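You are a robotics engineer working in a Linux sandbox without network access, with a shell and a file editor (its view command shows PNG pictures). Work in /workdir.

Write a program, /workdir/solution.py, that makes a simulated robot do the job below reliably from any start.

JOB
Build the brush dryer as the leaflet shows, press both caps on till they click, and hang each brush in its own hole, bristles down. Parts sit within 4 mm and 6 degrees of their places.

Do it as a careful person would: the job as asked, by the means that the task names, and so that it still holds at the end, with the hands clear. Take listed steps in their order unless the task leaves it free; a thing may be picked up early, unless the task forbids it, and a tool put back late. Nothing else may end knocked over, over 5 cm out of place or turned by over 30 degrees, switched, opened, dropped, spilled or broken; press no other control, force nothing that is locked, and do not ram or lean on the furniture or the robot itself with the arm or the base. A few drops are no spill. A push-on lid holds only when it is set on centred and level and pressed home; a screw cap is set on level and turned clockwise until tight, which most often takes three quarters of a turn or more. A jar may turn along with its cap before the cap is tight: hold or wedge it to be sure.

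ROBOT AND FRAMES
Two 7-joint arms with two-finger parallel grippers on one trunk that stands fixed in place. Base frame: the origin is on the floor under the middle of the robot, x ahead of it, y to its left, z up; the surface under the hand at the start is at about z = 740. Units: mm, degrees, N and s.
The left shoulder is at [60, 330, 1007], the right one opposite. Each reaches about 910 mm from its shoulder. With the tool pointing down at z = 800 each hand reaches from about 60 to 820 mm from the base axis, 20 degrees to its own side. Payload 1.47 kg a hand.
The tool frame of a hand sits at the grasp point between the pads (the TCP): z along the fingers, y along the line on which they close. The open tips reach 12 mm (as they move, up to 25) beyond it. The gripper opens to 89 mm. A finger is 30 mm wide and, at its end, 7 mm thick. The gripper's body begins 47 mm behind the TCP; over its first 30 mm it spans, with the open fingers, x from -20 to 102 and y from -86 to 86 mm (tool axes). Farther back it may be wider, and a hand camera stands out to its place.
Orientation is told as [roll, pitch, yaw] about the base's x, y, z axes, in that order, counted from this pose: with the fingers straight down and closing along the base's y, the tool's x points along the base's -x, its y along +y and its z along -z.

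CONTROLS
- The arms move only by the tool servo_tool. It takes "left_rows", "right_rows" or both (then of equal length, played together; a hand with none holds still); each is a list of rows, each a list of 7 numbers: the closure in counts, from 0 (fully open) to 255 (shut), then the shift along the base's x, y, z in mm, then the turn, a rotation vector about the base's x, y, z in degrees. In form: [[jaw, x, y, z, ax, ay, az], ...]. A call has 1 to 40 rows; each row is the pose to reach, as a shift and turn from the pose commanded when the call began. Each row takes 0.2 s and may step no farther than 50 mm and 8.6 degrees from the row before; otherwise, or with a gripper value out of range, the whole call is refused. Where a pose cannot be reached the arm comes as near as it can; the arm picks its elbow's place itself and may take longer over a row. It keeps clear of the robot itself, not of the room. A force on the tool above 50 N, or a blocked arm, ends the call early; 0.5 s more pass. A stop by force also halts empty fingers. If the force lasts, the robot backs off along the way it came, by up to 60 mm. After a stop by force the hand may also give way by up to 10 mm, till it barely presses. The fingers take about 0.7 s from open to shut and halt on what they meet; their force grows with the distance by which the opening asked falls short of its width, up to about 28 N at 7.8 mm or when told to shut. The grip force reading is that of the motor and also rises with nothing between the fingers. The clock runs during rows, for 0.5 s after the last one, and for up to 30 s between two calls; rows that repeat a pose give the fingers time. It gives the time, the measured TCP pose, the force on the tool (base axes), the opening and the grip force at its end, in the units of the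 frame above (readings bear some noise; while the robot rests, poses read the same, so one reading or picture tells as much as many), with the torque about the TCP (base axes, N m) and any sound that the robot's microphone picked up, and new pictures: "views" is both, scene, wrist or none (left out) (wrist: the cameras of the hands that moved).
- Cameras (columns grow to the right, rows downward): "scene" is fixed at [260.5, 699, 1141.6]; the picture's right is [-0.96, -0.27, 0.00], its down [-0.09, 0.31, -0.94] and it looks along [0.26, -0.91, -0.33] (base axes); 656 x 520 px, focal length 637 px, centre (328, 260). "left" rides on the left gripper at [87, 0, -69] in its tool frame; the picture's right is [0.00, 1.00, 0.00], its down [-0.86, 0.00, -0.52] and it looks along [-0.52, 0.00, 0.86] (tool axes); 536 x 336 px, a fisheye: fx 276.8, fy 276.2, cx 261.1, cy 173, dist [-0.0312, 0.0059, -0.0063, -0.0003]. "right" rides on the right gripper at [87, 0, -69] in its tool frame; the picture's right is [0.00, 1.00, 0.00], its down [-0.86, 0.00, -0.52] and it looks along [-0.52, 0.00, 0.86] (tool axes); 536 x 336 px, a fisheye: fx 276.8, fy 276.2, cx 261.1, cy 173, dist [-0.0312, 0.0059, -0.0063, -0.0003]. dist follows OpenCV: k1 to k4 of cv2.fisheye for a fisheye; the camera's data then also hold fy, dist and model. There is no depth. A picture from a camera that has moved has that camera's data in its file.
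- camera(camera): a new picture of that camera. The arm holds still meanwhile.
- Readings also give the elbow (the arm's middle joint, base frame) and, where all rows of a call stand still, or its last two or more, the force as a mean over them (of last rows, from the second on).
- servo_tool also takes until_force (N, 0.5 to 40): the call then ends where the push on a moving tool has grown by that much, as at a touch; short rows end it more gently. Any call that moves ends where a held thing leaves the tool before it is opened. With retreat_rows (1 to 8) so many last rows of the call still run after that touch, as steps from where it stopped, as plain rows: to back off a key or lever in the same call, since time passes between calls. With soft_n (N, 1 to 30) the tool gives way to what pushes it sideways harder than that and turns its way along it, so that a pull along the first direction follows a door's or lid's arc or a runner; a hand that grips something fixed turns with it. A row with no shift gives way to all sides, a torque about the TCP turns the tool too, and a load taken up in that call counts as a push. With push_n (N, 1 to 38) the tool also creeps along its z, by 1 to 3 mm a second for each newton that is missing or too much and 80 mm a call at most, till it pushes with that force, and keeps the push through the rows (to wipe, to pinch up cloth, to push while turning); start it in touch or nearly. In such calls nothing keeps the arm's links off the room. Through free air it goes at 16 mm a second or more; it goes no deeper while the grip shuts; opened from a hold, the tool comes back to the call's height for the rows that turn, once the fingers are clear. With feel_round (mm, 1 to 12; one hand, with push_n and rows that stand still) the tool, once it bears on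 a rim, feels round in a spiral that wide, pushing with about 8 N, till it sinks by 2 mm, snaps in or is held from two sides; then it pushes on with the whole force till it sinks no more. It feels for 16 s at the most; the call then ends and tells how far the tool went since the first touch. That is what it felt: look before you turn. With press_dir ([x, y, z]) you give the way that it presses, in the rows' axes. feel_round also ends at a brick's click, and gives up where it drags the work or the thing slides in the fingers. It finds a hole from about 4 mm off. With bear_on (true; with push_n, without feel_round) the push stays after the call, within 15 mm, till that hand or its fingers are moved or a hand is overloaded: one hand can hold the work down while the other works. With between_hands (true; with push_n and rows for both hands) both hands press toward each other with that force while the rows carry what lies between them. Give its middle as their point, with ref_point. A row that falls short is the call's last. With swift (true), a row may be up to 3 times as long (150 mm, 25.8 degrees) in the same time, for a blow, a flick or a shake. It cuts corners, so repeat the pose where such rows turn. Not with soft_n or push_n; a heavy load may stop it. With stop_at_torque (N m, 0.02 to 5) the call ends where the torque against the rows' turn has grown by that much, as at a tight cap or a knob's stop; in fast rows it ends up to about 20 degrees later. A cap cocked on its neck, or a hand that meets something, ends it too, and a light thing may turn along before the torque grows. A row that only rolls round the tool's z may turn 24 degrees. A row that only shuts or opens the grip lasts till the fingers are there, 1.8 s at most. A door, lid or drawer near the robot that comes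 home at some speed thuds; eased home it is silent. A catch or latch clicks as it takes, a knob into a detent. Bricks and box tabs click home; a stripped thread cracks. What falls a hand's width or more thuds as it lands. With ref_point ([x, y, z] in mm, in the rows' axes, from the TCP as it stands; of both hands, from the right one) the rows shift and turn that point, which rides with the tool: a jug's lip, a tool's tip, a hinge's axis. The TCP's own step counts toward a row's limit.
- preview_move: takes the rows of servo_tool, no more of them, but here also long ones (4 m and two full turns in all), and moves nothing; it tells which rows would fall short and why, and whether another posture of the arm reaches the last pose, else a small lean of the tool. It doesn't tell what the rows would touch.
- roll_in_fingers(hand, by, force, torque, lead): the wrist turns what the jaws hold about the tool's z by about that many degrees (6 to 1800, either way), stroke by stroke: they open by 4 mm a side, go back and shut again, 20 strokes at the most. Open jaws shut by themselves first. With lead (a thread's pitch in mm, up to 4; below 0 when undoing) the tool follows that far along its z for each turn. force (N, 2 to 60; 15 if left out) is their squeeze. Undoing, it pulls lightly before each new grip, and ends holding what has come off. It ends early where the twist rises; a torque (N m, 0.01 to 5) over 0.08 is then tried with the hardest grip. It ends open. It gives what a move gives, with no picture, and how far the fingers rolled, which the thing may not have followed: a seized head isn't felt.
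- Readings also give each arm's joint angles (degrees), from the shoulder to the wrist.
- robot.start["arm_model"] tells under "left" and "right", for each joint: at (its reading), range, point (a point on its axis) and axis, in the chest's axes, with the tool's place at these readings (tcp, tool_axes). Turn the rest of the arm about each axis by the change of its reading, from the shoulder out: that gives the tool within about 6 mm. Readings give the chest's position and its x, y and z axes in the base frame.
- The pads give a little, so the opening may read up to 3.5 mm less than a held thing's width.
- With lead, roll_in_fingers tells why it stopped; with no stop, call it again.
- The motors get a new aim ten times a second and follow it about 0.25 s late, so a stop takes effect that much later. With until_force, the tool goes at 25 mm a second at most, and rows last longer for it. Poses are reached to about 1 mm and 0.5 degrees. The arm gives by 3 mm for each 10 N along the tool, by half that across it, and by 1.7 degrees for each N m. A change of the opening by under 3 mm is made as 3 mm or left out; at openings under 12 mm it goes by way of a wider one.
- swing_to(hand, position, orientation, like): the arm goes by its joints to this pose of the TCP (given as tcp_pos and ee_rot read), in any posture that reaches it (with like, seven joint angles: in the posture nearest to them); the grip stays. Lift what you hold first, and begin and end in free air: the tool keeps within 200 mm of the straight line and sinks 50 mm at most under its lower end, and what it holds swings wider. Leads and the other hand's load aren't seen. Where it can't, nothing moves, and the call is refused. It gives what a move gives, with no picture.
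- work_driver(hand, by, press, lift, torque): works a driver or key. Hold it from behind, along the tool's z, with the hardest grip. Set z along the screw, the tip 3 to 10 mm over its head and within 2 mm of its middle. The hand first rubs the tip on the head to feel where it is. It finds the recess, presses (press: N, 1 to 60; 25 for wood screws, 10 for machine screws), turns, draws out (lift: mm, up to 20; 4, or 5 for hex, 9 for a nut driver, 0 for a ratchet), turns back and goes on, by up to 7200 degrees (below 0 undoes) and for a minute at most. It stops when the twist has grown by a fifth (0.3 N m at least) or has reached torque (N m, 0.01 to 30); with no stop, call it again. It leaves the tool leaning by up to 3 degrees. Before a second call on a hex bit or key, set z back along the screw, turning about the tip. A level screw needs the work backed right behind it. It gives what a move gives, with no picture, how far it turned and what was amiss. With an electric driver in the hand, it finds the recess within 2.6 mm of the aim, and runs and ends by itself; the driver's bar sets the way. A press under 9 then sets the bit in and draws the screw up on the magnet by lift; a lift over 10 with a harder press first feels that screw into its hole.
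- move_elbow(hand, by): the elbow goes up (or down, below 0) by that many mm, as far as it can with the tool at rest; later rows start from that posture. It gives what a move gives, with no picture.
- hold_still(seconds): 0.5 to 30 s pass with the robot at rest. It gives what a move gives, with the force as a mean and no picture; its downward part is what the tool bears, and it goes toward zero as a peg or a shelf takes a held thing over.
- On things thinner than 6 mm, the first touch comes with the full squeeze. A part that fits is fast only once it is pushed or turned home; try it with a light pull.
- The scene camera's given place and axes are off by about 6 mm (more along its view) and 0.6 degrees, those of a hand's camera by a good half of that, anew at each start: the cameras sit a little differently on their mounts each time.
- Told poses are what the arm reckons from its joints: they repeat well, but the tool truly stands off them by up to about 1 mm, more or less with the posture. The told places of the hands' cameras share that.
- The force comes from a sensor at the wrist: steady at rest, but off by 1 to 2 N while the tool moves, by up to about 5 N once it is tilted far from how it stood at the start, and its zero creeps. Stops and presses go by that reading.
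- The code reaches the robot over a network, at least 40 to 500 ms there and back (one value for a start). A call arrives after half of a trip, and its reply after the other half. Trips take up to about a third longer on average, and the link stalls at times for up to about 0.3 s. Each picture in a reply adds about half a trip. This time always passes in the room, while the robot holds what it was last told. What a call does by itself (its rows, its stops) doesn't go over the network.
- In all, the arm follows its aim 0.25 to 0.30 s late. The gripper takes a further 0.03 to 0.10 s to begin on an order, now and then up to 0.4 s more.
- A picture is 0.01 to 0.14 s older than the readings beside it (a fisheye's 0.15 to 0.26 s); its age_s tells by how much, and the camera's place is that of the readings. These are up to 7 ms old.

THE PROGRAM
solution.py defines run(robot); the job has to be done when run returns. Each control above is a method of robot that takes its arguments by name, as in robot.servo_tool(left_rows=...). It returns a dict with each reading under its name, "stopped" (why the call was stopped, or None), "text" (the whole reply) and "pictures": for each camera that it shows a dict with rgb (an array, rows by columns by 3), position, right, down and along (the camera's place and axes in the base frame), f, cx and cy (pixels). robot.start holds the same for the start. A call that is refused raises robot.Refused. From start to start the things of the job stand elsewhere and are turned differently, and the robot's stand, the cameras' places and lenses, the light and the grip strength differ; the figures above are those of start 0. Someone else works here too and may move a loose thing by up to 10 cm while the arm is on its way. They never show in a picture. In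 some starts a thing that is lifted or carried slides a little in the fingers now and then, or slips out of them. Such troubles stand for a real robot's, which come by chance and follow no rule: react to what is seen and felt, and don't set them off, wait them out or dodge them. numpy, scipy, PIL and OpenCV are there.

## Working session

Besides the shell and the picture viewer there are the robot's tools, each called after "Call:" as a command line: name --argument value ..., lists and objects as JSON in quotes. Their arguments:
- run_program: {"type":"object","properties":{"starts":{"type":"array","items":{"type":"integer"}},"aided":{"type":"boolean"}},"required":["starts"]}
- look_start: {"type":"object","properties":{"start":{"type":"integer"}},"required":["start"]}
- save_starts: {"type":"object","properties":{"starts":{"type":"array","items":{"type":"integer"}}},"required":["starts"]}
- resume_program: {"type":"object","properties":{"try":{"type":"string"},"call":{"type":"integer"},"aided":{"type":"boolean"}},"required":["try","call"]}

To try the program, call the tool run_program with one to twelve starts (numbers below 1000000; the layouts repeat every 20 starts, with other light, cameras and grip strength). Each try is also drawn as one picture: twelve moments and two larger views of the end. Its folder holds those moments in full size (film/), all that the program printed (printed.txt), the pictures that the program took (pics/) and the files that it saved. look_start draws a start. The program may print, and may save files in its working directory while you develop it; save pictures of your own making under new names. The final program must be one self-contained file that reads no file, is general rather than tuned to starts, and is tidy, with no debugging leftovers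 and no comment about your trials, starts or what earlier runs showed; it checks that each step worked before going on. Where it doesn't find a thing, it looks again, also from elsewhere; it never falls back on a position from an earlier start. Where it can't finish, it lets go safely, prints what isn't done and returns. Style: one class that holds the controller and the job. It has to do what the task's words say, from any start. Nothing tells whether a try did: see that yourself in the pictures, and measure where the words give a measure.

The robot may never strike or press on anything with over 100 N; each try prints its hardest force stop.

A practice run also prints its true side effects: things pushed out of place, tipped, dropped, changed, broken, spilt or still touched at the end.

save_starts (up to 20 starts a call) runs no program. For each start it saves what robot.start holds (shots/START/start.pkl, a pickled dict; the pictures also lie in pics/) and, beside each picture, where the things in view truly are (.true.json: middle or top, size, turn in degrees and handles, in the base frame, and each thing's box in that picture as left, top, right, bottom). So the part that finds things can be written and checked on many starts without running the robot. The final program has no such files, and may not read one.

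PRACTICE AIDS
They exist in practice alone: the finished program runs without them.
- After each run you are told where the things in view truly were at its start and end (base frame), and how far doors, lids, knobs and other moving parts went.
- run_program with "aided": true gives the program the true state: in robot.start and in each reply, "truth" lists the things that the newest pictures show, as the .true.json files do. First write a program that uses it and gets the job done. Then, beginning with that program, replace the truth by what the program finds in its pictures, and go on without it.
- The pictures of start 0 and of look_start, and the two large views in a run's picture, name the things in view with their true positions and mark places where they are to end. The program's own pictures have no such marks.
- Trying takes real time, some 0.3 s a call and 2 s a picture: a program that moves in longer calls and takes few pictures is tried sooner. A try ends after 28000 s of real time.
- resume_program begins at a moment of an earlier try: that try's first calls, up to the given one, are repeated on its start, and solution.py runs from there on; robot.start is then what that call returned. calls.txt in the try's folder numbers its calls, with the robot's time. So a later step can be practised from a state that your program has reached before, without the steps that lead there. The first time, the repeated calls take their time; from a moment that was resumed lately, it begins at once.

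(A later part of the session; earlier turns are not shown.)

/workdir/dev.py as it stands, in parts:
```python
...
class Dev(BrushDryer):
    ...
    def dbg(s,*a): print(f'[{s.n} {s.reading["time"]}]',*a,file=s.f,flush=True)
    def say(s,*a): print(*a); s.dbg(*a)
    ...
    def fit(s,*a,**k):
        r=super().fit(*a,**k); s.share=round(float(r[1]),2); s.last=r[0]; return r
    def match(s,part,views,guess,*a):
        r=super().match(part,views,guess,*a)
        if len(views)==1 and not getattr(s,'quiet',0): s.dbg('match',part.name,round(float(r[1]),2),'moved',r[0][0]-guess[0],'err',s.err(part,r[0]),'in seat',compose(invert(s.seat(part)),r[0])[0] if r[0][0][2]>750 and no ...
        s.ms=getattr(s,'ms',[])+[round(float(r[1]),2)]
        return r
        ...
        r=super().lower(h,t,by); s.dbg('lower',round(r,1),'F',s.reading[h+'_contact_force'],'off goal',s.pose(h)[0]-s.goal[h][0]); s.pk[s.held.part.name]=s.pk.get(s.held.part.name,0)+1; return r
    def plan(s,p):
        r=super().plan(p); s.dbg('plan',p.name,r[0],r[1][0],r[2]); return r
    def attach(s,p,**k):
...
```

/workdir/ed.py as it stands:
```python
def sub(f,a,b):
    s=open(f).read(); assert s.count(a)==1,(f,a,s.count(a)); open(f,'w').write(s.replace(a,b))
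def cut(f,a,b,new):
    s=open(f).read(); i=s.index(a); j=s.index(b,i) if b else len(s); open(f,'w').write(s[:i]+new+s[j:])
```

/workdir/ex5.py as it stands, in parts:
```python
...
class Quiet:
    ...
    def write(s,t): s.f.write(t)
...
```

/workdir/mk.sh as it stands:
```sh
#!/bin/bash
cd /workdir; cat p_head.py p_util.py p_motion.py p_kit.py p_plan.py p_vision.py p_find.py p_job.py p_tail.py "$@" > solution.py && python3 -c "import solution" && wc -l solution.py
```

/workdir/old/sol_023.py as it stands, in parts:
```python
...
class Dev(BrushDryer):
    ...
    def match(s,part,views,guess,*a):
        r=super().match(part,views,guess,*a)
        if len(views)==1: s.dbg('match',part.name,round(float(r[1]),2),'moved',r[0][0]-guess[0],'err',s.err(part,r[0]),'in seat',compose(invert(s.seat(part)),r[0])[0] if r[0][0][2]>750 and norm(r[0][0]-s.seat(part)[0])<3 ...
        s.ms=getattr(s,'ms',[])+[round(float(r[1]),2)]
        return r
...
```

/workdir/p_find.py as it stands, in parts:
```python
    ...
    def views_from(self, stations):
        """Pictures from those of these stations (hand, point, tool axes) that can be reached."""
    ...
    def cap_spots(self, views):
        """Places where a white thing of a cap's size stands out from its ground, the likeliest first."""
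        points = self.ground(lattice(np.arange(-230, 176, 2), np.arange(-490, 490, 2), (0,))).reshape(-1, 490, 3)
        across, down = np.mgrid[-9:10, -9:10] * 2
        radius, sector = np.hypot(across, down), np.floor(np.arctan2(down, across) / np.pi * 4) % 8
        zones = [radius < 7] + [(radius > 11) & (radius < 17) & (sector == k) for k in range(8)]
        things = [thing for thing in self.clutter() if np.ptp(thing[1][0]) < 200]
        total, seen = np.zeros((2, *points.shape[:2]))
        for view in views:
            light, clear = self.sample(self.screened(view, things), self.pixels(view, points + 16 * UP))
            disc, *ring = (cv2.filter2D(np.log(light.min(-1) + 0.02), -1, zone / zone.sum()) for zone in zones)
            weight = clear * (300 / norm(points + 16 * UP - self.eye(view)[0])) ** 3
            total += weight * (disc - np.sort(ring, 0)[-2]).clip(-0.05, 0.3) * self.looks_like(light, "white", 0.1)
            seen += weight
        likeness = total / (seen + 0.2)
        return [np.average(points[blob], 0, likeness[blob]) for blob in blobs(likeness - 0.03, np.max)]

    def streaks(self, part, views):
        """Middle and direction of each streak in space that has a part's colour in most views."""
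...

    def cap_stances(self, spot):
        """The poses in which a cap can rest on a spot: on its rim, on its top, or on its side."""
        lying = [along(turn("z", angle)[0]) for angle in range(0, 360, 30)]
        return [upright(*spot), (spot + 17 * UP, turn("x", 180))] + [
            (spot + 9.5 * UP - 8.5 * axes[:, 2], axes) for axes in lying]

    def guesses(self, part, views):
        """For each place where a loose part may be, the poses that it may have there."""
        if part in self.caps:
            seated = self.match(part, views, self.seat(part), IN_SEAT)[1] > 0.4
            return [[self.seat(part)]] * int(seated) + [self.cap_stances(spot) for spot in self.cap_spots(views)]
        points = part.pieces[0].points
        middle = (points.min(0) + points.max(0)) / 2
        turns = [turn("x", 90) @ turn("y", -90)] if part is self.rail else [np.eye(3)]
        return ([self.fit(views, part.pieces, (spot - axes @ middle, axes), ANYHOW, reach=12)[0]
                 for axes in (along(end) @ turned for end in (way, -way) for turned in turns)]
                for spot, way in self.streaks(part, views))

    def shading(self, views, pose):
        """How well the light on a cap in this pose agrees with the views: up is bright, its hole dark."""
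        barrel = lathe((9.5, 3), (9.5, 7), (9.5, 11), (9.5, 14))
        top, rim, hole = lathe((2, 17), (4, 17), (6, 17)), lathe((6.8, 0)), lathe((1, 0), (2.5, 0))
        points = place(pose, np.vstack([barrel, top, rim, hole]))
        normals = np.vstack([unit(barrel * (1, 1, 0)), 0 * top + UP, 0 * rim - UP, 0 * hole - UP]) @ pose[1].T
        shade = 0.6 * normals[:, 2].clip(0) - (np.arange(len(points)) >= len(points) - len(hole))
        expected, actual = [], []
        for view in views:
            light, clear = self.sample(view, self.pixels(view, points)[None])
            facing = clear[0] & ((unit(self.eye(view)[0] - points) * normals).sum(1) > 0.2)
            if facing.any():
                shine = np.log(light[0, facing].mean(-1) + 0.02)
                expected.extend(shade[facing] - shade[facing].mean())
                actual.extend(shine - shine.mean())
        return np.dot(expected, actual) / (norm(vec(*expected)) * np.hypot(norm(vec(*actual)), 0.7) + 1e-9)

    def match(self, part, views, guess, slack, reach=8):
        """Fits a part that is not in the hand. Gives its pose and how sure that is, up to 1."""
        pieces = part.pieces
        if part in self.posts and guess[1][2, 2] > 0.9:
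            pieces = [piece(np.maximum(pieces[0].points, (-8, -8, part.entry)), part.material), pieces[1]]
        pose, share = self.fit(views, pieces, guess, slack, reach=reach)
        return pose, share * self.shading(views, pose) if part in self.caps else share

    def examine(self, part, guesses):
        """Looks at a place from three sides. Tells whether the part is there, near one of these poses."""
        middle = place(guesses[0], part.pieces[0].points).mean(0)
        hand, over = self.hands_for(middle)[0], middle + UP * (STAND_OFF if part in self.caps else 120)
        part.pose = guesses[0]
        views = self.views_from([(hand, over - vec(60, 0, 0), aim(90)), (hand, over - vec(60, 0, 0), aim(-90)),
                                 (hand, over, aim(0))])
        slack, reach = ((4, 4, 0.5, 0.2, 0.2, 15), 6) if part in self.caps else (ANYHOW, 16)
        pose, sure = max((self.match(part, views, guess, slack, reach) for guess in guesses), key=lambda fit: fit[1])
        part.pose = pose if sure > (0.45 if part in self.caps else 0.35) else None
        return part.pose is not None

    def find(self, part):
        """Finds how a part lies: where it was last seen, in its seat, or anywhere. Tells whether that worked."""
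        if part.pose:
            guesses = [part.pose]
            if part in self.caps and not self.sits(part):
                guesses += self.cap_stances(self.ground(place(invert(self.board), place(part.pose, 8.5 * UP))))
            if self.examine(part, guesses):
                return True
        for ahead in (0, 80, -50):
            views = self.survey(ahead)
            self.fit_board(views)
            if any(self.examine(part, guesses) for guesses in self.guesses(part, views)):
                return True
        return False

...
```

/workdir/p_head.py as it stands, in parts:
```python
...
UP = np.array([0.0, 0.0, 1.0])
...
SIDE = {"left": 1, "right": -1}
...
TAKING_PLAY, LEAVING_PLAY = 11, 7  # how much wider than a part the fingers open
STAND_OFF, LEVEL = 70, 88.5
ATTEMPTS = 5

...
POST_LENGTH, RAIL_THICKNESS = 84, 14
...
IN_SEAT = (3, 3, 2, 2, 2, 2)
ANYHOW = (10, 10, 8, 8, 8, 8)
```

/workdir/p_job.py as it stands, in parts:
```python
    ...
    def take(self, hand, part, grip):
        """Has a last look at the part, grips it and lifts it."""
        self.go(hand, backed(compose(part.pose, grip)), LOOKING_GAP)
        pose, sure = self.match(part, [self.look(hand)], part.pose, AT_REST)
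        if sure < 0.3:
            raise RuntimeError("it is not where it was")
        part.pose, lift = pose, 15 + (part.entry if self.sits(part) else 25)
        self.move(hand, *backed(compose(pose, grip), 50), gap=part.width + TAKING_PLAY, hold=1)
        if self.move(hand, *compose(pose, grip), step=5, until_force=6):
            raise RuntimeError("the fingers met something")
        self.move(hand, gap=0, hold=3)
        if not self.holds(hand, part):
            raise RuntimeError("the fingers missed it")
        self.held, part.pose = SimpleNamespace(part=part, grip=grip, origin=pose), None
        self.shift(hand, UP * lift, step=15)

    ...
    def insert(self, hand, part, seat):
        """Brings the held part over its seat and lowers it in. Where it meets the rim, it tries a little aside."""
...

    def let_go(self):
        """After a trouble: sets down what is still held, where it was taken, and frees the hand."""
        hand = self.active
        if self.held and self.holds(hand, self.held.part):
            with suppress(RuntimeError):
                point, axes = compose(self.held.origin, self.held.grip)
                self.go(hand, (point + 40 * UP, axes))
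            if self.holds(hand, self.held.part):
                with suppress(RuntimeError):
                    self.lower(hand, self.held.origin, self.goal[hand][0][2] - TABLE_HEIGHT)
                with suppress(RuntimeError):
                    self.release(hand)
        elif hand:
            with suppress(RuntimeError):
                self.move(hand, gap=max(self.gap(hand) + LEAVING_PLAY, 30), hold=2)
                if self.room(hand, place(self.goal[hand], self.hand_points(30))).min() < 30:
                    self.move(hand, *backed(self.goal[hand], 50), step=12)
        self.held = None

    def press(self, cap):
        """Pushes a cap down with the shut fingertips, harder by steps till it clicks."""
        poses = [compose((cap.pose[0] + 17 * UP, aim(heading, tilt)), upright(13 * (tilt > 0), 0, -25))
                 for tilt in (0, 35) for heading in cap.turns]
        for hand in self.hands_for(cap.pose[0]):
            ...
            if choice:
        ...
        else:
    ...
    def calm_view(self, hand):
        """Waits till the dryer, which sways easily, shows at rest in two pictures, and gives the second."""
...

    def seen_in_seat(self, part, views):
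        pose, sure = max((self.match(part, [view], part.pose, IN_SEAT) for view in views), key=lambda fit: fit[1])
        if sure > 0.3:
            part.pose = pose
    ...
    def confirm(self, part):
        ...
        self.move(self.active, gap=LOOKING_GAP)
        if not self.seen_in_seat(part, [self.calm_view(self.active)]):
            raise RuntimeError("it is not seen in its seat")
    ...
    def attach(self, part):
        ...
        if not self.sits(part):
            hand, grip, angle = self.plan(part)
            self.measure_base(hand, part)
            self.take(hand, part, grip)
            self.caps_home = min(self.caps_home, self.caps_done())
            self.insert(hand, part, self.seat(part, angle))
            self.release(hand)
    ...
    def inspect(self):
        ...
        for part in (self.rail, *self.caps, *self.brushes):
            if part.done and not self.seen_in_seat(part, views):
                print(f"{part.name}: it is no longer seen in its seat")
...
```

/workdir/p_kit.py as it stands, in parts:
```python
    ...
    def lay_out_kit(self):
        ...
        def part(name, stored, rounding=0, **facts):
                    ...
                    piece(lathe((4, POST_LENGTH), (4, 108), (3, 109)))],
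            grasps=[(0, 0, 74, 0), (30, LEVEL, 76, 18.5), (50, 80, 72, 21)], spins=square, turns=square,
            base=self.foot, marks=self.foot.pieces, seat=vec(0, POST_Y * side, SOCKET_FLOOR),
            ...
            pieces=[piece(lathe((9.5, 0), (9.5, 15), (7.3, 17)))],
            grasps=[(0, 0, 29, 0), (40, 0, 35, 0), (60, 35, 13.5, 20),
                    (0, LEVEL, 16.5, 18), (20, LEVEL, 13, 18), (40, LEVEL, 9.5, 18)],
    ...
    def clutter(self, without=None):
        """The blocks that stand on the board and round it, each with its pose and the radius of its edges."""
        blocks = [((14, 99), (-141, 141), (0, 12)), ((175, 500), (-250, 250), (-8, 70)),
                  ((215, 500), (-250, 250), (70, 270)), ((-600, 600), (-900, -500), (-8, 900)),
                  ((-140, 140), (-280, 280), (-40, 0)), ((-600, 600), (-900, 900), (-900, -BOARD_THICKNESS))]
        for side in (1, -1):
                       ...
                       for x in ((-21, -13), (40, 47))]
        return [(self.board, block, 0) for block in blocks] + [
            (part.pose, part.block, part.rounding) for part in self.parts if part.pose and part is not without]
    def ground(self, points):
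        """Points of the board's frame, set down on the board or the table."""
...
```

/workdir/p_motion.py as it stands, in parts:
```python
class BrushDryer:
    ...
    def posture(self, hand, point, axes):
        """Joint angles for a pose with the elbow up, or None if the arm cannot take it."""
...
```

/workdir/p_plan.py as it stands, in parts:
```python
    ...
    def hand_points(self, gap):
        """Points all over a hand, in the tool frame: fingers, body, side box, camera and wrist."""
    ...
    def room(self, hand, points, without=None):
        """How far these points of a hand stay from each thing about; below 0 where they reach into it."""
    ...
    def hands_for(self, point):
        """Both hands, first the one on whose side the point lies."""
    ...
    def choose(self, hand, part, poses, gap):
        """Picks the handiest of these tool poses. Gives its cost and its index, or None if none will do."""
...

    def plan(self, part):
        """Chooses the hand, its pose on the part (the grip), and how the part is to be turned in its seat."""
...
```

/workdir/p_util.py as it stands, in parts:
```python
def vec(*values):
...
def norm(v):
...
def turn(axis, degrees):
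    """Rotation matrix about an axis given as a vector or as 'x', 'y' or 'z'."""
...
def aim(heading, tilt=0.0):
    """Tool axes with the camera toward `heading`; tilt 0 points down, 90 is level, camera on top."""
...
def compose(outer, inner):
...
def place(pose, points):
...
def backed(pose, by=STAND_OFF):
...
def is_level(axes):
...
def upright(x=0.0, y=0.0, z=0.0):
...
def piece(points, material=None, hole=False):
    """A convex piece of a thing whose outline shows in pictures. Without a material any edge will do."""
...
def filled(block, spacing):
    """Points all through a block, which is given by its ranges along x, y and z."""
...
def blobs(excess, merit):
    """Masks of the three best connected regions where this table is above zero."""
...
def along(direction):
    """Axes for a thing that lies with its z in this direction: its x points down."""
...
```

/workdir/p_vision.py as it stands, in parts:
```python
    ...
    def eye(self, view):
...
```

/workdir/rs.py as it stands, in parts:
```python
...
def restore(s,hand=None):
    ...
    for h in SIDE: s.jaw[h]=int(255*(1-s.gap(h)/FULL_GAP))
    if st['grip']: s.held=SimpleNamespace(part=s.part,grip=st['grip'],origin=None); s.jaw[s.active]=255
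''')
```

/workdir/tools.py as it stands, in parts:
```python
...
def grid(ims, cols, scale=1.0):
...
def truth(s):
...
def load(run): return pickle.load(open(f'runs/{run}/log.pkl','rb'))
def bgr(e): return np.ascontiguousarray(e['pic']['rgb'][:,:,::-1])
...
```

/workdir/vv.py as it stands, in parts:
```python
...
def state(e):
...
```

```bash
cd /workdir && cp p_*.py old/ 2>/dev/null; python3 - <<'E'
from ed import *
# cap spots
sub('p_find.py','''            disc, *ring = (cv2.filter2D(np.log(light.min(-1) + 0.02), -1, zone / zone.sum()) for zone in zones)
''','''            white = np.log(light.min(-1) + 0.02)
            disc = cv2.filter2D(ndimage.grey_closing(white, 5), -1, middle / middle.sum())  # its hole filled in
            ring = [cv2.filter2D(white, -1, zone / zone.sum()) for zone in sectors]
''')
sub('p_find.py','''        zones = [radius < 7] + [(radius > 11) & (radius < 17) & (sector == k) for k in range(8)]
''','''        middle, sectors = radius < 7, [(radius > 11) & (radius < 17) & (sector == k) for k in range(8)]
''')
sub('p_find.py','''        likeness = total / (seen + 0.2)
        return [np.average(points[blob], 0, likeness[blob]) for blob in blobs(likeness - 0.03, np.max)]''','''        likeness = ndimage.gaussian_filter(total / (seen + 0.2), 1.5)
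        return [np.average(points[blob], 0, likeness[blob]) for blob in blobs(likeness - 0.03, np.max)]''')
cut('p_find.py','    def cap_stances','    def shading','''    def cap_stances(self, spot):
        """The poses in which a cap can rest on a spot: on its rim, its top, its side or its rounded edge."""
        stances = [(0, 0, 8.5), (0, 180, 8.5)] + [
            (heading, *stance) for stance in ((90, 9.5), (121, 11.5)) for heading in range(0, 360, 30)]
        return [compose((spot + height * UP, turn("z", heading) @ turn("y", tilt)), upright(z=-8.5))
                for heading, tilt, height in stances]

    def guesses(self, part, views):
        """For each place where a loose part may be, the poses that it may have there."""
        if part in self.caps:
            seated = self.match(part, views, self.seat(part), IN_SEAT)[1] > 0.3
            return [[self.seat(part)]] * int(seated) + [self.cap_stances(spot) for spot in self.cap_spots(views)]
        points = part.pieces[0].points
        middle = (points.min(0) + points.max(0)) / 2
        turned = turn("x", 90) @ turn("y", -90) if part is self.rail else np.eye(3)
        return ([self.fit(views, part.pieces, (spot - axes @ middle, axes), ANYHOW, reach=12)[0]
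                 for axes in (along(way) @ turned, along(-way) @ turned)] for spot, way in self.streaks(part, views))

''')
cut('p_find.py','    def match','    def find(','''    def match(self, part, views, guess, slack, reach=8):
        """Fits a part that is not in the hand. Gives its pose and how sure that is, up to 1."""
        pieces = part.pieces
        if part in self.posts and guess[1][2, 2] > 0.9:
            pieces = [piece(np.maximum(pieces[0].points, (-8, -8, part.entry)), part.material), pieces[1]]
        elif part in self.caps and guess[0][2] > self.board[0][2] + POST_LENGTH:
            pieces = [piece(pieces[0].points, "white")]
        elif part in self.caps:  # white on white: the outline alone tells little
            pose, share = self.fit(views, pieces, guess, slack, reach=reach)
            return pose, share * self.shading(views, pose)
        return self.fit(views, pieces, guess, slack, reach=reach)

    def examine(self, part, guesses):
        """Looks at a place from three sides. Tells whether the part is there, near one of these poses."""
        middle = place(guesses[0], part.pieces[0].points).mean(0)
        hand, over = self.hands_for(middle)[0], middle + UP * (STAND_OFF if part in self.caps else 120)
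        part.pose = guesses[0]
        views = self.views_from([(hand, over - vec(60, 0, 0), aim(90)), (hand, over - vec(60, 0, 0), aim(-90)),
                                 (hand, over, aim(0))])
        if part in self.caps:
            fits = [self.match(part, views, guess, (4, 4, 0.5, 0.2, 0.2, 15), 6) for guess in guesses]
        else:
            lengthwise = np.eye(3)[np.ptp(part.block, 1).argmax()]
            fits = [self.match(part, views, compose(guess, (shift * lengthwise, turn("z", angle))), ANYHOW, 16)
                    for guess, shift, angle in product(guesses, (0, -20, 20), (0, 30, 60) if part in self.posts else (0,))]
        pose, sure = max(fits, key=lambda fit: fit[1])
        part.pose = pose if sure > (0.45 if part in self.caps else 0.35) else None
        return part.pose is not None

''')
cut('p_plan.py','    def plan',None,'''    def plan(self, part, targets, raised=0):
        """Chooses a hand, its pose on the part (the grip) and one of these poses to bring the part to, or None."""
        hands = self.hands_for((part.pose[0] + targets[0][0]) / 2)
        best, least = None, np.inf
        for (hand, farther), (handicap, tilt, height, depth) in product(
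                zip(hands, (50, 0) if part.attempts > 3 else (0, 50)), part.grasps):
            cost = farther + handicap
            grips = [backed((UP * height, aim(spin, tilt)), depth) for spin in part.spins]
            taking = cost < least and self.choose(
                hand, part, [compose(part.pose, grip) for grip in grips], part.width + TAKING_PLAY)
            leaving = taking and cost + taking[0] < least and self.choose(
                hand, part, [compose((point + raised * UP, axes), grips[taking[1]]) for point, axes in targets],
                part.width + LEAVING_PLAY)
            if leaving and cost + taking[0] + leaving[0] < least:
                best, least = (hand, grips[taking[1]], targets[leaving[1]]), cost + taking[0] + leaving[0]
        return best
''')
sub('p_job.py','''    def press(self, cap):''','''    def lay_down(self, part):
        """Lays a part that cannot be seated as it lies on the free front of the board."""
        spot = place(self.board, vec(-75, 0, part.width / 2 + 6))
        poses = [compose((spot, turn("z", heading) @ turn("y", 90) @ turn("z", roll)), upright(*-np.mean(part.block, 1)))
                 for heading in (0, 90, 180, -90) for roll in part.turns]
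        free = [pose for pose in poses if self.room("left", place(pose, filled(part.block, 8)), part).min() > 0]
        plan = free and self.plan(part, free)
        if not plan:
            raise RuntimeError("no hand can take it as it lies")
        hand, grip, target = plan
        self.take(hand, part, grip)
        self.held.place = target
        self.let_go()

    def press(self, cap):''')
s=open('p_job.py').read().replace('self.held.origin','self.held.place').replace('origin=pose','place=pose'); open('p_job.py','w').write(s)
sub('p_job.py','''            hand, grip, angle = self.plan(part)
''','''            plan = self.plan(part, [self.seat(part, angle) for angle in part.turns], part.home - 2)
            if not plan:
                self.lay_down(part)
                return
            hand, grip, seat = plan
''')
sub('p_job.py',"self.insert(hand, part, self.seat(part, angle))","self.insert(hand, part, seat)")
sub('p_job.py','''        pose, sure = max((self.match(part, [view], part.pose, IN_SEAT) for view in views), key=lambda fit: fit[1])
''','''        pose, sure = self.match(part, [view], part.pose, IN_SEAT)
''')
sub('p_job.py',"def seen_in_seat(self, part, views)","def seen_in_seat(self, part, view)")
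sub('p_job.py',"[self.calm_view(self.active)]","self.calm_view(self.active)")
sub('p_job.py',"            if part.done and not self.seen_in_seat(part, views):","            nearest = min(views, key=lambda view: norm(view.told[0] - self.seat(part)[0]))\n            if part.done and not self.seen_in_seat(part, nearest):")
sub('p_kit.py',"grasps=[(0, 0, 74, 0), (30, LEVEL, 76, 18.5), (50, 80, 72, 21)]","grasps=[(0, 0, 74, 0), (30, LEVEL, 76, 18.5), (50, 80, 72, 21), (50, 55, 66, 20)]\n            + [(90, tilt, height, 20) for tilt in (LEVEL, 120) for height in (42, 15)]")
sub('p_kit.py',"(60, 35, 13.5, 20),","(60, 35, 13.5, 20), (60, 150, 3.5, 20), (60, -120, 2, 22),")
sub('p_head.py',"ATTEMPTS = 5","ATTEMPTS = 6")
sub('dev.py',"""    def plan(s,p):
        r=super().plan(p); s.dbg('plan',p.name,r[0],r[1][0],r[2]); return r""","""    def plan(s,p,*a):
        r=super().plan(p,*a); s.dbg('plan',p.name,r and (r[0],r[1][0],r[1][1][:,2],(p.pose[1]@r[1][1])[:,2],(r[2][1]@r[1][1])[:,2])); return r
    def lay_down(s,p):
        s.say('LAY DOWN',p.name); super().lay_down(p)""")
cut('dev.py',"    def seen_in_seat","    def let_go","")
sub('dev.py',"if len(views)==1 and not getattr(s,'quiet',0):","if len(views)==1:")
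sub('rs.py','origin=None','place=None')
E
./mk.sh; cat dry.py dry.sh
```

```text
1052 solution.py
import pickle,sys,os,numpy as np
from tools import truth
src=open('solution.py').read(); exec(src)
class Fake:
    class Refused(Exception): pass
    def __init__(f,st):
        f.start=pickle.load(open(f'shots/{st}/start.pkl','rb')); f.T=truth(st); f.start['truth']=f.T
        f.k=BrushDryer.__new__(BrushDryer); f.k.robot=f
        f.q={h:vec(*f.start[h+'_joint angles']) for h in SIDE}; f.tr=[]; f.tag='start'; f.bad=[]
    def rep(f):
        r=dict(stopped=None,text='snap',time=0,truth=f.T,pictures={c:None for c in('left','right','scene')})
        for h in SIDE:
            p,A,P,D=f.k.forward(h,f.q[h]); r[h+'_tcp_pos']=p.tolist(); r[h+'_ee_rot']=roll_pitch_yaw(A); r[h+'_joint angles']=f.q[h].tolist(); r[h+'_finger_gap']=18
        return r
    def note(f,h,dq):
        p,A,P,D=f.k.forward(h,f.q[h]); f.tr.append((h,f.tag,f.q[h].copy(),P[3],p,A,dq))
    def servo_tool(f,left_rows=None,right_rows=None,**k):
        h='left' if left_rows else 'right'; p0,A0,_,_=f.k.forward(h,f.q[h]); lim=np.array(f.start['arm_model'][h]['range'])
        for row in left_rows or right_rows:
            p=p0+row[1:4]; w=vec(*row[4:]); A=turn(w,norm(w))@A0; q=f.q[h]; q0=q.copy()
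            for _ in range(8):
                r,ra,P,D=f.k.forward(h,q); e=np.r_[p-r,300*np.radians(turn_vector(A@ra.T))]
                if norm(e)<.02: break
                J=np.vstack([np.cross(D,r-P).T,300*D.T]); d=np.degrees(J.T@np.linalg.solve(J@J.T+10*np.eye(6),e)); q=np.clip(q+d*min(1,8/np.abs(d).max()),lim[:,0],lim[:,1])
            f.q[h]=q; f.note(h,np.abs(q-q0).max())
        return f.rep()
    def swing_to(f,hand,position,orientation,like):
        h=hand; q=vec(*like); p=vec(*position); A=Rotation.from_euler('xyz',orientation,degrees=True).as_matrix()@FINGERS_DOWN; lim=np.array(f.start['arm_model'][h]['range'])
        for _ in range(20):
            r,ra,P,D=f.k.forward(h,q); e=np.r_[p-r,300*np.radians(turn_vector(A@ra.T))]
            if norm(e)<.02: break
            J=np.vstack([np.cross(D,r-P).T,300*D.T]); d=np.degrees(J.T@np.linalg.solve(J@J.T+10*np.eye(6),e)); q=np.clip(q+d*min(1,8/np.abs(d).max()),lim[:,0],lim[:,1])
        q0=f.q[h]
        for t in np.linspace(0,1,6)[1:]: f.q[h]=q0+(q-q0)*t; f.note(h,0)
        return f.rep()
    def camera(f,camera): return f.rep()
    def hold_still(f,seconds): return f.rep()
class Dry(Exp):
    def say(s,*a):
        if 'TROUBLE' in str(a[0]) or 'Traceback' in str(a[0]): print('   ',s.robot.tag,*a)
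    def pic(s,h,tag=''): s.robot.tag=tag; return s.robot.rep()
    def cmp(s,*a): return vec(0,0,0)
    def check(s,*a): pass
    def go(s): s.job()
if __name__=='__main__':
  os.makedirs('/tmp/dry',exist_ok=True)
  for st in map(int,sys.argv[1:]):
    f=Fake(st); e=Dry(f); e.go(); tr=f.tr
    R=[t for t in tr if t[0]=='right']; a=min(R,key=lambda t:t[3][1]); b=min(tr,key=lambda t:t[3][0]); c=max(tr,key=lambda t:t[6])
    lim=np.array(f.start['arm_model']['left']['range']); mg=lambda t:np.minimum(t[2]-lim[:,0],lim[:,1]-t[2]); d=min(tr,key=lambda t:mg(t).min())
    print(st,e.middle,f'elbow y {a[3][1]-e.by:.0f} ({a[1]}) x {b[3][0]:.0f} ({b[1]}) dq {c[6]:.0f} ({c[1]}) margin {mg(d).min():.0f} j{mg(d).argmin()+1} ({d[1]})')
    HP=np.array([(x,y,z) for x in(-15,15) for y in(-25,25) for z in(25,0,-25)]+[(x,y,z) for x in(-38,0,38) for y in (-70,-35,0,35,70) for z in(-47,-77,-110)]+[(x,y,z) for x in(60,105) for y in(-20,20) for z in(-50,-90)]+[(x,y,z) for x in(-65,45) for y in(-45,0,45) for z in(-150,-200,-250)],float)
    BP=np.array([(x,0,16) for x in np.linspace(-112,55,8)])
    def clear(t):
        W=t[4]+(np.vstack([HP,BP]) if 'carry' in t[1] else HP)@t[5].T-[*e.middle,0]
        box=lambda lo,hi: norm(np.maximum(np.maximum(vec(*lo)-W,W-vec(*hi)),0)).min()
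        return min(box((40,-132,0),(70,132,870)),box((43,-20,0),(67,100,952)),box((-140,-280,0),(140,280,785)))
    g=min([t for t in tr if 'carry' in t[1]],key=clear); k=min([t for t in tr if 'back' in t[1]],key=clear); print(f'     clear {clear(g):.0f} ({g[1]}) {clear(k):.0f} ({k[1]})')
    pickle.dump((e.middle,tr),open(f'/tmp/dry/{st}.pkl','wb'))
export OMP_NUM_THREADS=1 OPENBLAS_NUM_THREADS=1
python dry2.py $1 > /tmp/a.txt 2>&1 & python dry2.py $2 >/tmp/b.txt 2>&1; wait; cat /tmp/a.txt /tmp/b.txt | grep -v "^The dryer" | sed 's/lef:l(0,0)(0,0)74.0 rig:r(0,0)(0,0)74.0//; s/ brush//g'
```

```bash
cd /workdir && cat > w13.py <<'E'
from vv import *
def mk(run,st,name):
    L=load(run); e=[e for e in L if e['part']==name][-1]; s=state(e); s.robot=SimpleNamespace(start=pickle.load(open(f'shots/{st%20}/start.pkl','rb')))
    s.take=lambda h,p,g:(setattr(s,'held',SimpleNamespace(grip=g,h=h)))
    s.let_go=lambda:None
    return s,s.part
def tell(s,p,label):
    t=time.time(); r=s.plan(p,[s.seat(p,a) for a in p.turns],p.home-2); o=f'{label}: '
    d=lambda h,g,tg:f"{h} grip {g[0]} pick z {(p.pose[1]@g[1])[:,2]} put z {(tg[1]@g[1])[:,2]}"
    if r: o+='direct '+d(*r)
    else:
        try:
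            s.lay_down(p); o+='LAY '+d(s.held.h,s.held.grip,s.held.place); q=s.held.place; p.pose=(q[0]-6*UP,q[1])
            o+=' then '+str(bool(s.plan(p,[s.seat(p,a) for a in p.turns],p.home-2)))
        except RuntimeError as e: o+='NONE'
    print(o,f'{time.time()-t:.0f}s',flush=True)
if __name__=='__main__':
    s,p=mk('029_start50',50,'right post'); tell(s,p,'50 post')
    s,p=mk('029_start53',53,'right cap'); tell(s,p,'53 cap')
    for run,st,xy,k in (('029_start48',48,(125,343),1),('029_start45',5,(157,123),1),('029_start42',42,(-123,207),16),('029_start45',9,(162,-95),2),('029_start45',9,(162,-95),5),('029_start45',9,(162,-95),8),('029_start45',9,(-170,-95),1),('029_start45',9,(120,-95),1)):
        s,p=mk(run,st,'left cap'); p.pose=s.cap_stances(s.ground(vec(*xy,0)))[k]; tell(s,p,f'{st} {xy} {k}')
E
python3 w13.py
```

```text
50 post: NONE 0s
53 cap: LAY right grip [-13.5  13.5  -9. ] pick z [ 0.6  0.6 -0.5] put z [ 0.   0.5 -0.9] then True 3s
48 (125, 343) 1: LAY left grip [19.1 -0.  -9. ] pick z [ 0.9  0.  -0.5] put z [ 0.   0.5 -0.9] then True 3s
5 (157, 123) 1: NONE 2s
42 (-123, 207) 16: LAY left grip [-18.4   4.9  -9. ] pick z [ 0.2 -0.1 -1. ] put z [ 0.   0.5 -0.9] then True 3s
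9 (162, -95) 2: NONE 2s
9 (162, -95) 5: NONE 2s
9 (162, -95) 8: NONE 2s
9 (-170, -95) 1: LAY right grip [18.4  4.9 -9. ] pick z [ 0.8 -0.2 -0.5] put z [-0.  -0.5 -0.9] then True 3s
9 (120, -95) 1: NONE 2s
```

```bash
cd /workdir && python3 - <<'E'
from tools import *
for st in (0,5,9,13,7):
    T=truth(st); b=next(t for t in T if 'board' in t['name']); 
    print(st,[(t['name'],(np.array(t['centre'])-b['centre']).round().tolist(),t.get('size'),t.get('yaw'),t.get('tilt')) for t in T if not any(k in t['name'] for k in ('brush','post','foot','board'))])
L=load('024_start9'); E=[e for e in L if e['n']>=473][:10]
L=load('024_start5'); E2=[e for e in L if e['n']>=276][:10]
cv2.imwrite('v/a.png',grid([bgr(e) for e in (E[4],E[9],E[6],E2[4],E2[1],E2[3])],3,1))
E
```

```text
0 []
5 []
9 []
13 []
7 [('dryer leaflet', [308.0, -47.0, 117.0], [420.0, 193.0, 265.0], -94.0, 0)]
```

View /workdir/v/a.png

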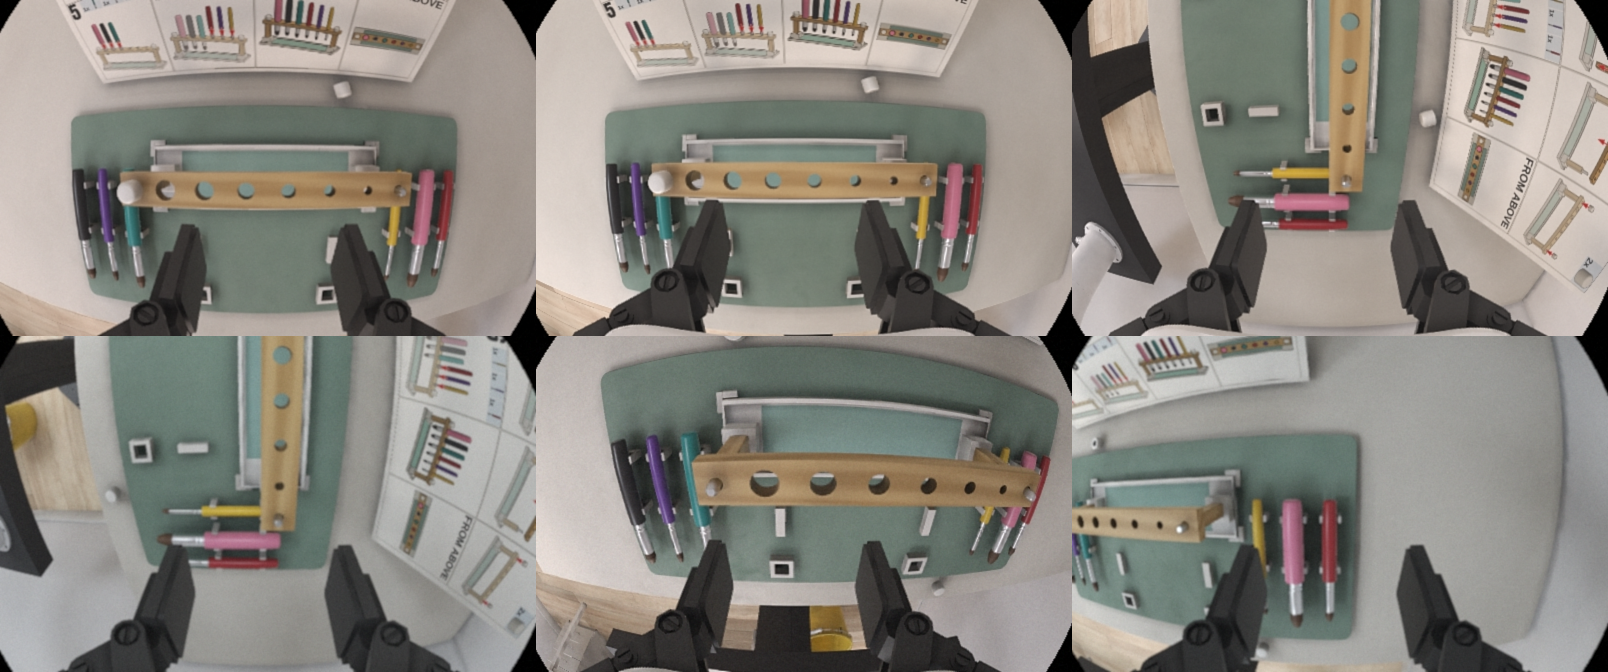

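View /workdir/start0/pics/000_scene.png

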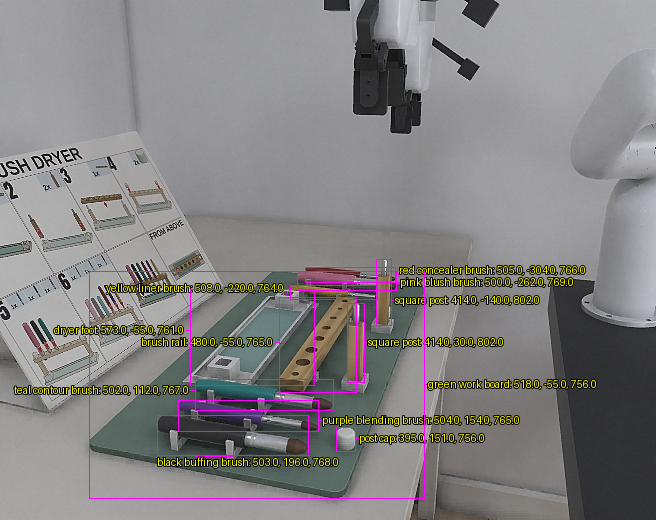

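```bash
cd /workdir && python3 - <<'E'
from tools import *
import glob,os
seen={}
for r in sorted(glob.glob('runs/02[149]_*')):
    st=int(r.split('start')[1])%20
    if st in seen or not os.path.exists(r+'/log.pkl'): continue
    L=pickle.load(open(r+'/log.pkl','rb')); b=l=None
    for e in L:
        for t in e.get('truth') or []:
            if 'board' in t['name']: b=t
            if 'leaflet' in t['name']: l=t
    if l:
        seen[st]=1; d=np.array(l['centre'])-b['centre']; a=np.radians(l['yaw']+90); c,s=np.cos(a),np.sin(a)
        print(st,b['centre'],d,l['size'],l['yaw'],[(round(d[0]-96.5*c-y*s),round(d[1]-96.5*s+y*c)) for y in (-210,210)], [k for k in l if k not in('name','centre','size','yaw','tilt')])
    names={t['name'] for e in L for t in e.get('truth') or []}
print(names)
E
```

```text
0 [518.0, -55.0, 756.0] [305.  17. 117.] [420.0, 193.0, 265.0] -93.0 [(198, -188), (220, 232)] ['foot_top_z']
1 [468.0, -55.0, 756.0] [268.  26. 117.] [420.0, 193.0, 265.0] -87.0 [(183, -189), (161, 231)] ['foot_top_z']
3 [568.0, -5.0, 756.0] [285.  31. 117.] [420.0, 193.0, 265.0] -99.0 [(157, -161), (223, 254)] ['foot_top_z']
4 [468.0, -55.0, 756.0] [306.  41. 117.] [420.0, 193.0, 265.0] -96.0 [(188, -158), (232, 260)] ['foot_top_z']
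6 [518.0, 45.0, 756.0] [293.  -6. 117.] [420.0, 193.0, 265.0] -99.0 [(165, -198), (231, 217)] ['foot_top_z']
7 [418.0, 95.0, 756.0] [308. -47. 117.] [420.0, 193.0, 265.0] -94.0 [(197, -250), (226, 169)] ['foot_top_z']
8 [518.0, -54.0, 756.0] [303. -28. 117.] [420.0, 193.0, 265.0] -81.0 [(241, -251), (175, 164)] ['foot_top_z']
9 [568.0, 45.0, 756.0] [279.  13. 117.] [420.0, 193.0, 265.0] -90.0 [(182, -197), (182, 223)] ['foot_top_z']
10 [568.0, -5.0, 756.0] [295.  34. 117.] [420.0, 193.0, 265.0] -84.0 [(221, -185), (177, 233)] ['foot_top_z']
13 [518.0, 95.0, 756.0] [291.  26. 117.] [420.0, 193.0, 265.0] -99.0 [(163, -166), (229, 249)] ['foot_top_z']
17 [468.0, -4.0, 756.0] [291.  20. 117.] [420.0, 193.0, 265.0] -96.0 [(173, -179), (217, 239)] ['foot_top_z']
18 [468.0, -4.0, 756.0] [273.  30. 117.] [420.0, 193.0, 265.0] -85.0 [(195, -188), (159, 231)] ['foot_top_z']
11 [468.0, -55.0, 756.0] [287.  36. 117.] [420.0, 193.0, 265.0] -86.0 [(205, -180), (176, 239)] ['foot_top_z']
5 [618.0, -105.0, 756.0] [295. -10. 117.] [420.0, 193.0, 265.0] -88.0 [(206, -223), (191, 197)] ['foot_top_z']
2 [568.0, 45.0, 756.0] [290.  -9. 117.] [420.0, 193.0, 265.0] -95.0 [(176, -210), (212, 209)] ['foot_top_z']
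16 [518.0, 46.0, 756.0] [301. -15. 117.] [420.0, 193.0, 265.0] -81.0 [(239, -238), (173, 177)] ['foot_top_z']
{'red concealer brush', 'pink blush brush', 'square post', 'post cap', 'brush rail', 'black buffing brush', 'green work board', 'dryer leaflet', 'dryer foot', 'yellow liner brush', 'teal contour brush', 'purple blending brush'}
```

```bash
cd /workdir && python3 - <<'E'
from ed import *
sub('p_kit.py','''        blocks = [((14, 99), (-141, 141), (0, 12)), ((175, 500), (-250, 250), (-8, 70)),
                  ((215, 500), (-250, 250), (70, 270)), ((-600, 600), (-900, -500), (-8, 900)),
''','''        leaflet = compose(self.board, (vec(180, 0, -8), turn("y", 36))), ((0, 200), (-260, 260), (0, 330)), 0
        blocks = [((14, 99), (-141, 141), (0, 12)), ((-600, 600), (-900, -500), (-8, 900)),
''')
sub('p_kit.py',"return [(self.board, block, 0) for block in blocks] + [","return [leaflet] + [(self.board, block, 0) for block in blocks] + [")
sub('p_kit.py',"grasps=[(0, 0, 74, 0), (30, LEVEL, 76, 18.5), (50, 80, 72, 21), (50, 55, 66, 20)]\n            + [(90, tilt, height, 20) for tilt in (LEVEL, 120) for height in (42, 15)]","grasps=[(0, 0, 74, 0), (30, LEVEL, 76, 18.5), (50, 80, 72, 21), (50, 55, 66, 20)]")
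sub('p_kit.py',"(60, 35, 13.5, 20), (60, 150, 3.5, 20), (60, -120, 2, 22),","(60, 35, 13.5, 20),")
sub('p_plan.py',"def plan(self, part, targets, raised=0):","def plan(self, part, grasps, targets, raised=0):")
sub('p_plan.py',"(0, 50)), part.grasps):","(0, 50)), grasps):")
sub('p_job.py',"self.plan(part, [self.seat(part, angle) for angle in part.turns], part.home - 2)","self.plan(part, part.grasps, [self.seat(part, angle) for angle in part.turns], part.home - 2)")
sub('p_job.py',"        plan = free and self.plan(part, free)\n","""        length = part.pieces[0].points[:, 2].max()
        tilts = (90, 60, 120, 30, 150) if part in self.caps else (90, 60, 120)
        grasps = [(abs(tilt - 90) + 10 * depth + 100 * abs(share - 0.5), side * tilt, share * length, depth)
                  for tilt, depth, share, side in product(tilts, (18, 22.5), (0.5, 0.2, 0.8), (1, -1))]
        plan = free and self.plan(part, grasps, free)
""")
s=open('w13.py').read().replace("s.plan(p,[","s.plan(p,p.grasps,["); open('w13.py','w').write(s)
E
python3 w13.py
```

```text
50 post: NONE 1s
53 cap: LAY right grip [-12.5  14.9  -7.8] pick z [ 0.6  0.6 -0.5] put z [ 0.   0.5 -0.9] then True 8s
48 (125, 343) 1: LAY left grip [19.5 -0.  -7.8] pick z [ 0.9  0.  -0.5] put z [ 0.   0.5 -0.9] then True 9s
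5 (157, 123) 1: NONE 8s
42 (-123, 207) 16: LAY left grip [-15.4  -2.7  -5.6] pick z [-0.1  0.1 -1. ] put z [ 0.5 -0.  -0.9] then False 5s
9 (162, -95) 2: NONE 6s
9 (162, -95) 5: LAY right grip [-22.2   3.9   8.5] pick z [ 0.2 -0.  -1. ] put z [ 0. -0. -1.] then True 5s
9 (162, -95) 8: NONE 6s
9 (-170, -95) 1: LAY right grip [18.8  5.  -7.8] pick z [ 0.8 -0.2 -0.5] put z [-0.  -0.5 -0.9] then True 8s
9 (120, -95) 1: NONE 8s
```

```bash
cd /workdir && cat > w14.py <<'E'
from w13 import *
for st in (45,47,53):
  for name in ('left cap','pink brush','yellow brush','left post'):
    s,p=mk(f'029_start{st}',st,'left post' if 'post' in name else 'right cap'); p=next(q for q in s.parts if q.name==name)
    for c in s.caps: c.pose=None if 'post' in name else s.seat(c)
    o=[]
    for x in (-75,-100):
        for h in (0,90,180,-90):
            p.pose=compose((place(s.board,vec(x,0,p.width/2)),turn('z',h)@turn('y',90)),upright(*-np.mean(p.block,1)))
            free=s.room('left',place(p.pose,filled(p.block,8))+6*UP,p).min()>0
            o.append(f"{x}/{h}:{'f' if free else '-'}{'P' if s.plan(p,p.grasps,[s.seat(p,a) for a in p.turns],p.home-2) else '-'}")
    print(st,name,*o,flush=True)
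E
python3 w14.py & cat > w15.py <<'E'
from w13 import *
def why(s,p):
    length = p.pieces[0].points[:, 2].max(); pts=s.hand_points(p.width+TAKING_PLAY); R=[]
    for tilt,depth,share,side in product((90,60,120,30,150),(18,22.5),(.5,.2,.8),(1,-1)):
        for spin in p.spins[::3 if len(p.spins)>4 else 1]:
            pose=compose(p.pose,backed((UP*share*length,aim(spin,side*tilt)),depth))
            if is_level(pose[1]): continue
            r=s.room('right',place(pose,pts),without=p)[:-1]; R.append((round(r.min(),1),int(r.argmin()),side*tilt,depth,share,spin,pose))
    for x in sorted(R,key=lambda x:-x[0])[:3]: print('  ',x[:6],x[6][1][:,2],x[6][1][:,0],[s.posture(h,*x[6]) is not None for h in SIDE])
s,p=mk('029_start50',50,'right post'); print(p.pose); why(s,p)
for run,st,xy,k in (('029_start45',5,(157,123),1),('029_start45',9,(162,-95),2),('029_start45',9,(120,-95),1)):
    s,p=mk(run,st,'left cap'); p.pose=s.cap_stances(s.ground(vec(*xy,0)))[k]; print(xy,s.board[0]); why(s,p)
E
python3 w15.py; wait
```

```text
45 left cap -75/0:f- -75/90:fP -75/180:fP -75/-90:fP -100/0:fP -100/90:fP -100/180:fP -100/-90:fP
(array([ 631. , -117.4,  788.3]), array([[-0.4, -0.1,  0.9],
       [-0. ,  1. ,  0.1],
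       [-0.9,  0. , -0.4]]))
   (np.float64(8.8), 3, 120, 22.5, 0.8, 0) [ 0.1  0.  -1. ] [1.  0.1 0.1] [False, True]
   (np.float64(8.6), 3, -120, 22.5, 0.8, 180) [ 0.1  0.  -1. ] [-1.  -0.1 -0.1] [False, True]
   (np.float64(8.4), 1, -90, 22.5, 0.5, 180) [-0.4 -0.  -0.9] [-0.9 -0.1  0.4] [False, False]
(157, 123) [ 617.9 -106.   748. ]
   (np.float64(-2.7), 3, -150, 22.5, 0.5, np.int64(30)) [ 0.4 -0.2 -0.9] [ 0.7 -0.4  0.5] [True, False]
   (np.float64(-2.7), 3, -150, 22.5, 0.2, np.int64(30)) [ 0.4 -0.2 -0.9] [ 0.7 -0.4  0.5] [True, False]
   (np.float64(-3.1), 25, -150, 18, 0.2, np.int64(30)) [ 0.4 -0.2 -0.9] [ 0.7 -0.4  0.5] [True, False]
(162, -95) [ 617.9 -106.   748. ]
   (np.float64(-2.2), 24, -90, 22.5, 0.5, np.int64(-180)) [ 0.  0. -1.] [-1.  0.  0.] [False, False]
   (np.float64(-3.7), 4, -90, 22.5, 0.5, np.int64(-150)) [-0.   0.5 -0.9] [-1. -0. -0.] [False, True]
   (np.float64(-3.9), 25, -90, 22.5, 0.5, np.int64(-165)) [-0.   0.3 -1. ] [-1. -0. -0.] [False, False]
(120, -95) [ 617.9 -106.   748. ]
   (np.float64(4.9), 3, -150, 22.5, 0.2, np.int64(-180)) [-0.5  0.  -0.9] [-0.9  0.   0.5] [False, False]
   (np.float64(4.9), 3, -150, 22.5, 0.2, np.int64(-165)) [-0.5  0.1 -0.9] [-0.8  0.2  0.5] [False, False]
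   (np.float64(4.9), 3, -150, 22.5, 0.2, np.int64(165)) [-0.5 -0.1 -0.9] [-0.8 -0.2  0.5] [False, False]
45 pink brush -75/0:f- -75/90:fP -75/180:fP -75/-90:fP -100/0:f- -100/90:-P -100/180:fP -100/-90:-P
45 yellow brush -75/0:f- -75/90:fP -75/180:fP -75/-90:fP -100/0:fP -100/90:-P -100/180:fP -100/-90:-P
45 left post -75/0:-- -75/90:f- -75/180:-P -75/-90:f- -100/0:-P -100/90:fP -100/180:-P -100/-90:f-
47 left cap -75/0:f- -75/90:fP -75/180:fP -75/-90:fP -100/0:fP -100/90:fP -100/180:fP -100/-90:fP
47 pink brush -75/0:f- -75/90:fP -75/180:fP -75/-90:fP -100/0:f- -100/90:-P -100/180:fP -100/-90:-P
47 yellow brush -75/0:f- -75/90:fP -75/180:fP -75/-90:fP -100/0:fP -100/90:-P -100/180:fP -100/-90:-P
47 left post -75/0:-- -75/90:f- -75/180:-- -75/-90:f- -100/0:-- -100/90:f- -100/180:-- -100/-90:f-
53 left cap -75/0:f- -75/90:fP -75/180:fP -75/-90:fP -100/0:fP -100/90:fP -100/180:fP -100/-90:fP
53 pink brush -75/0:f- -75/90:fP -75/180:fP -75/-90:fP -100/0:f- -100/90:-P -100/180:fP -100/-90:-P
53 yellow brush -75/0:f- -75/90:fP -75/180:fP -75/-90:fP -100/0:fP -100/90:-P -100/180:fP -100/-90:-P
53 left post -75/0:-- -75/90:f- -75/180:-- -75/-90:f- -100/0:-- -100/90:f- -100/180:-- -100/-90:f-
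```

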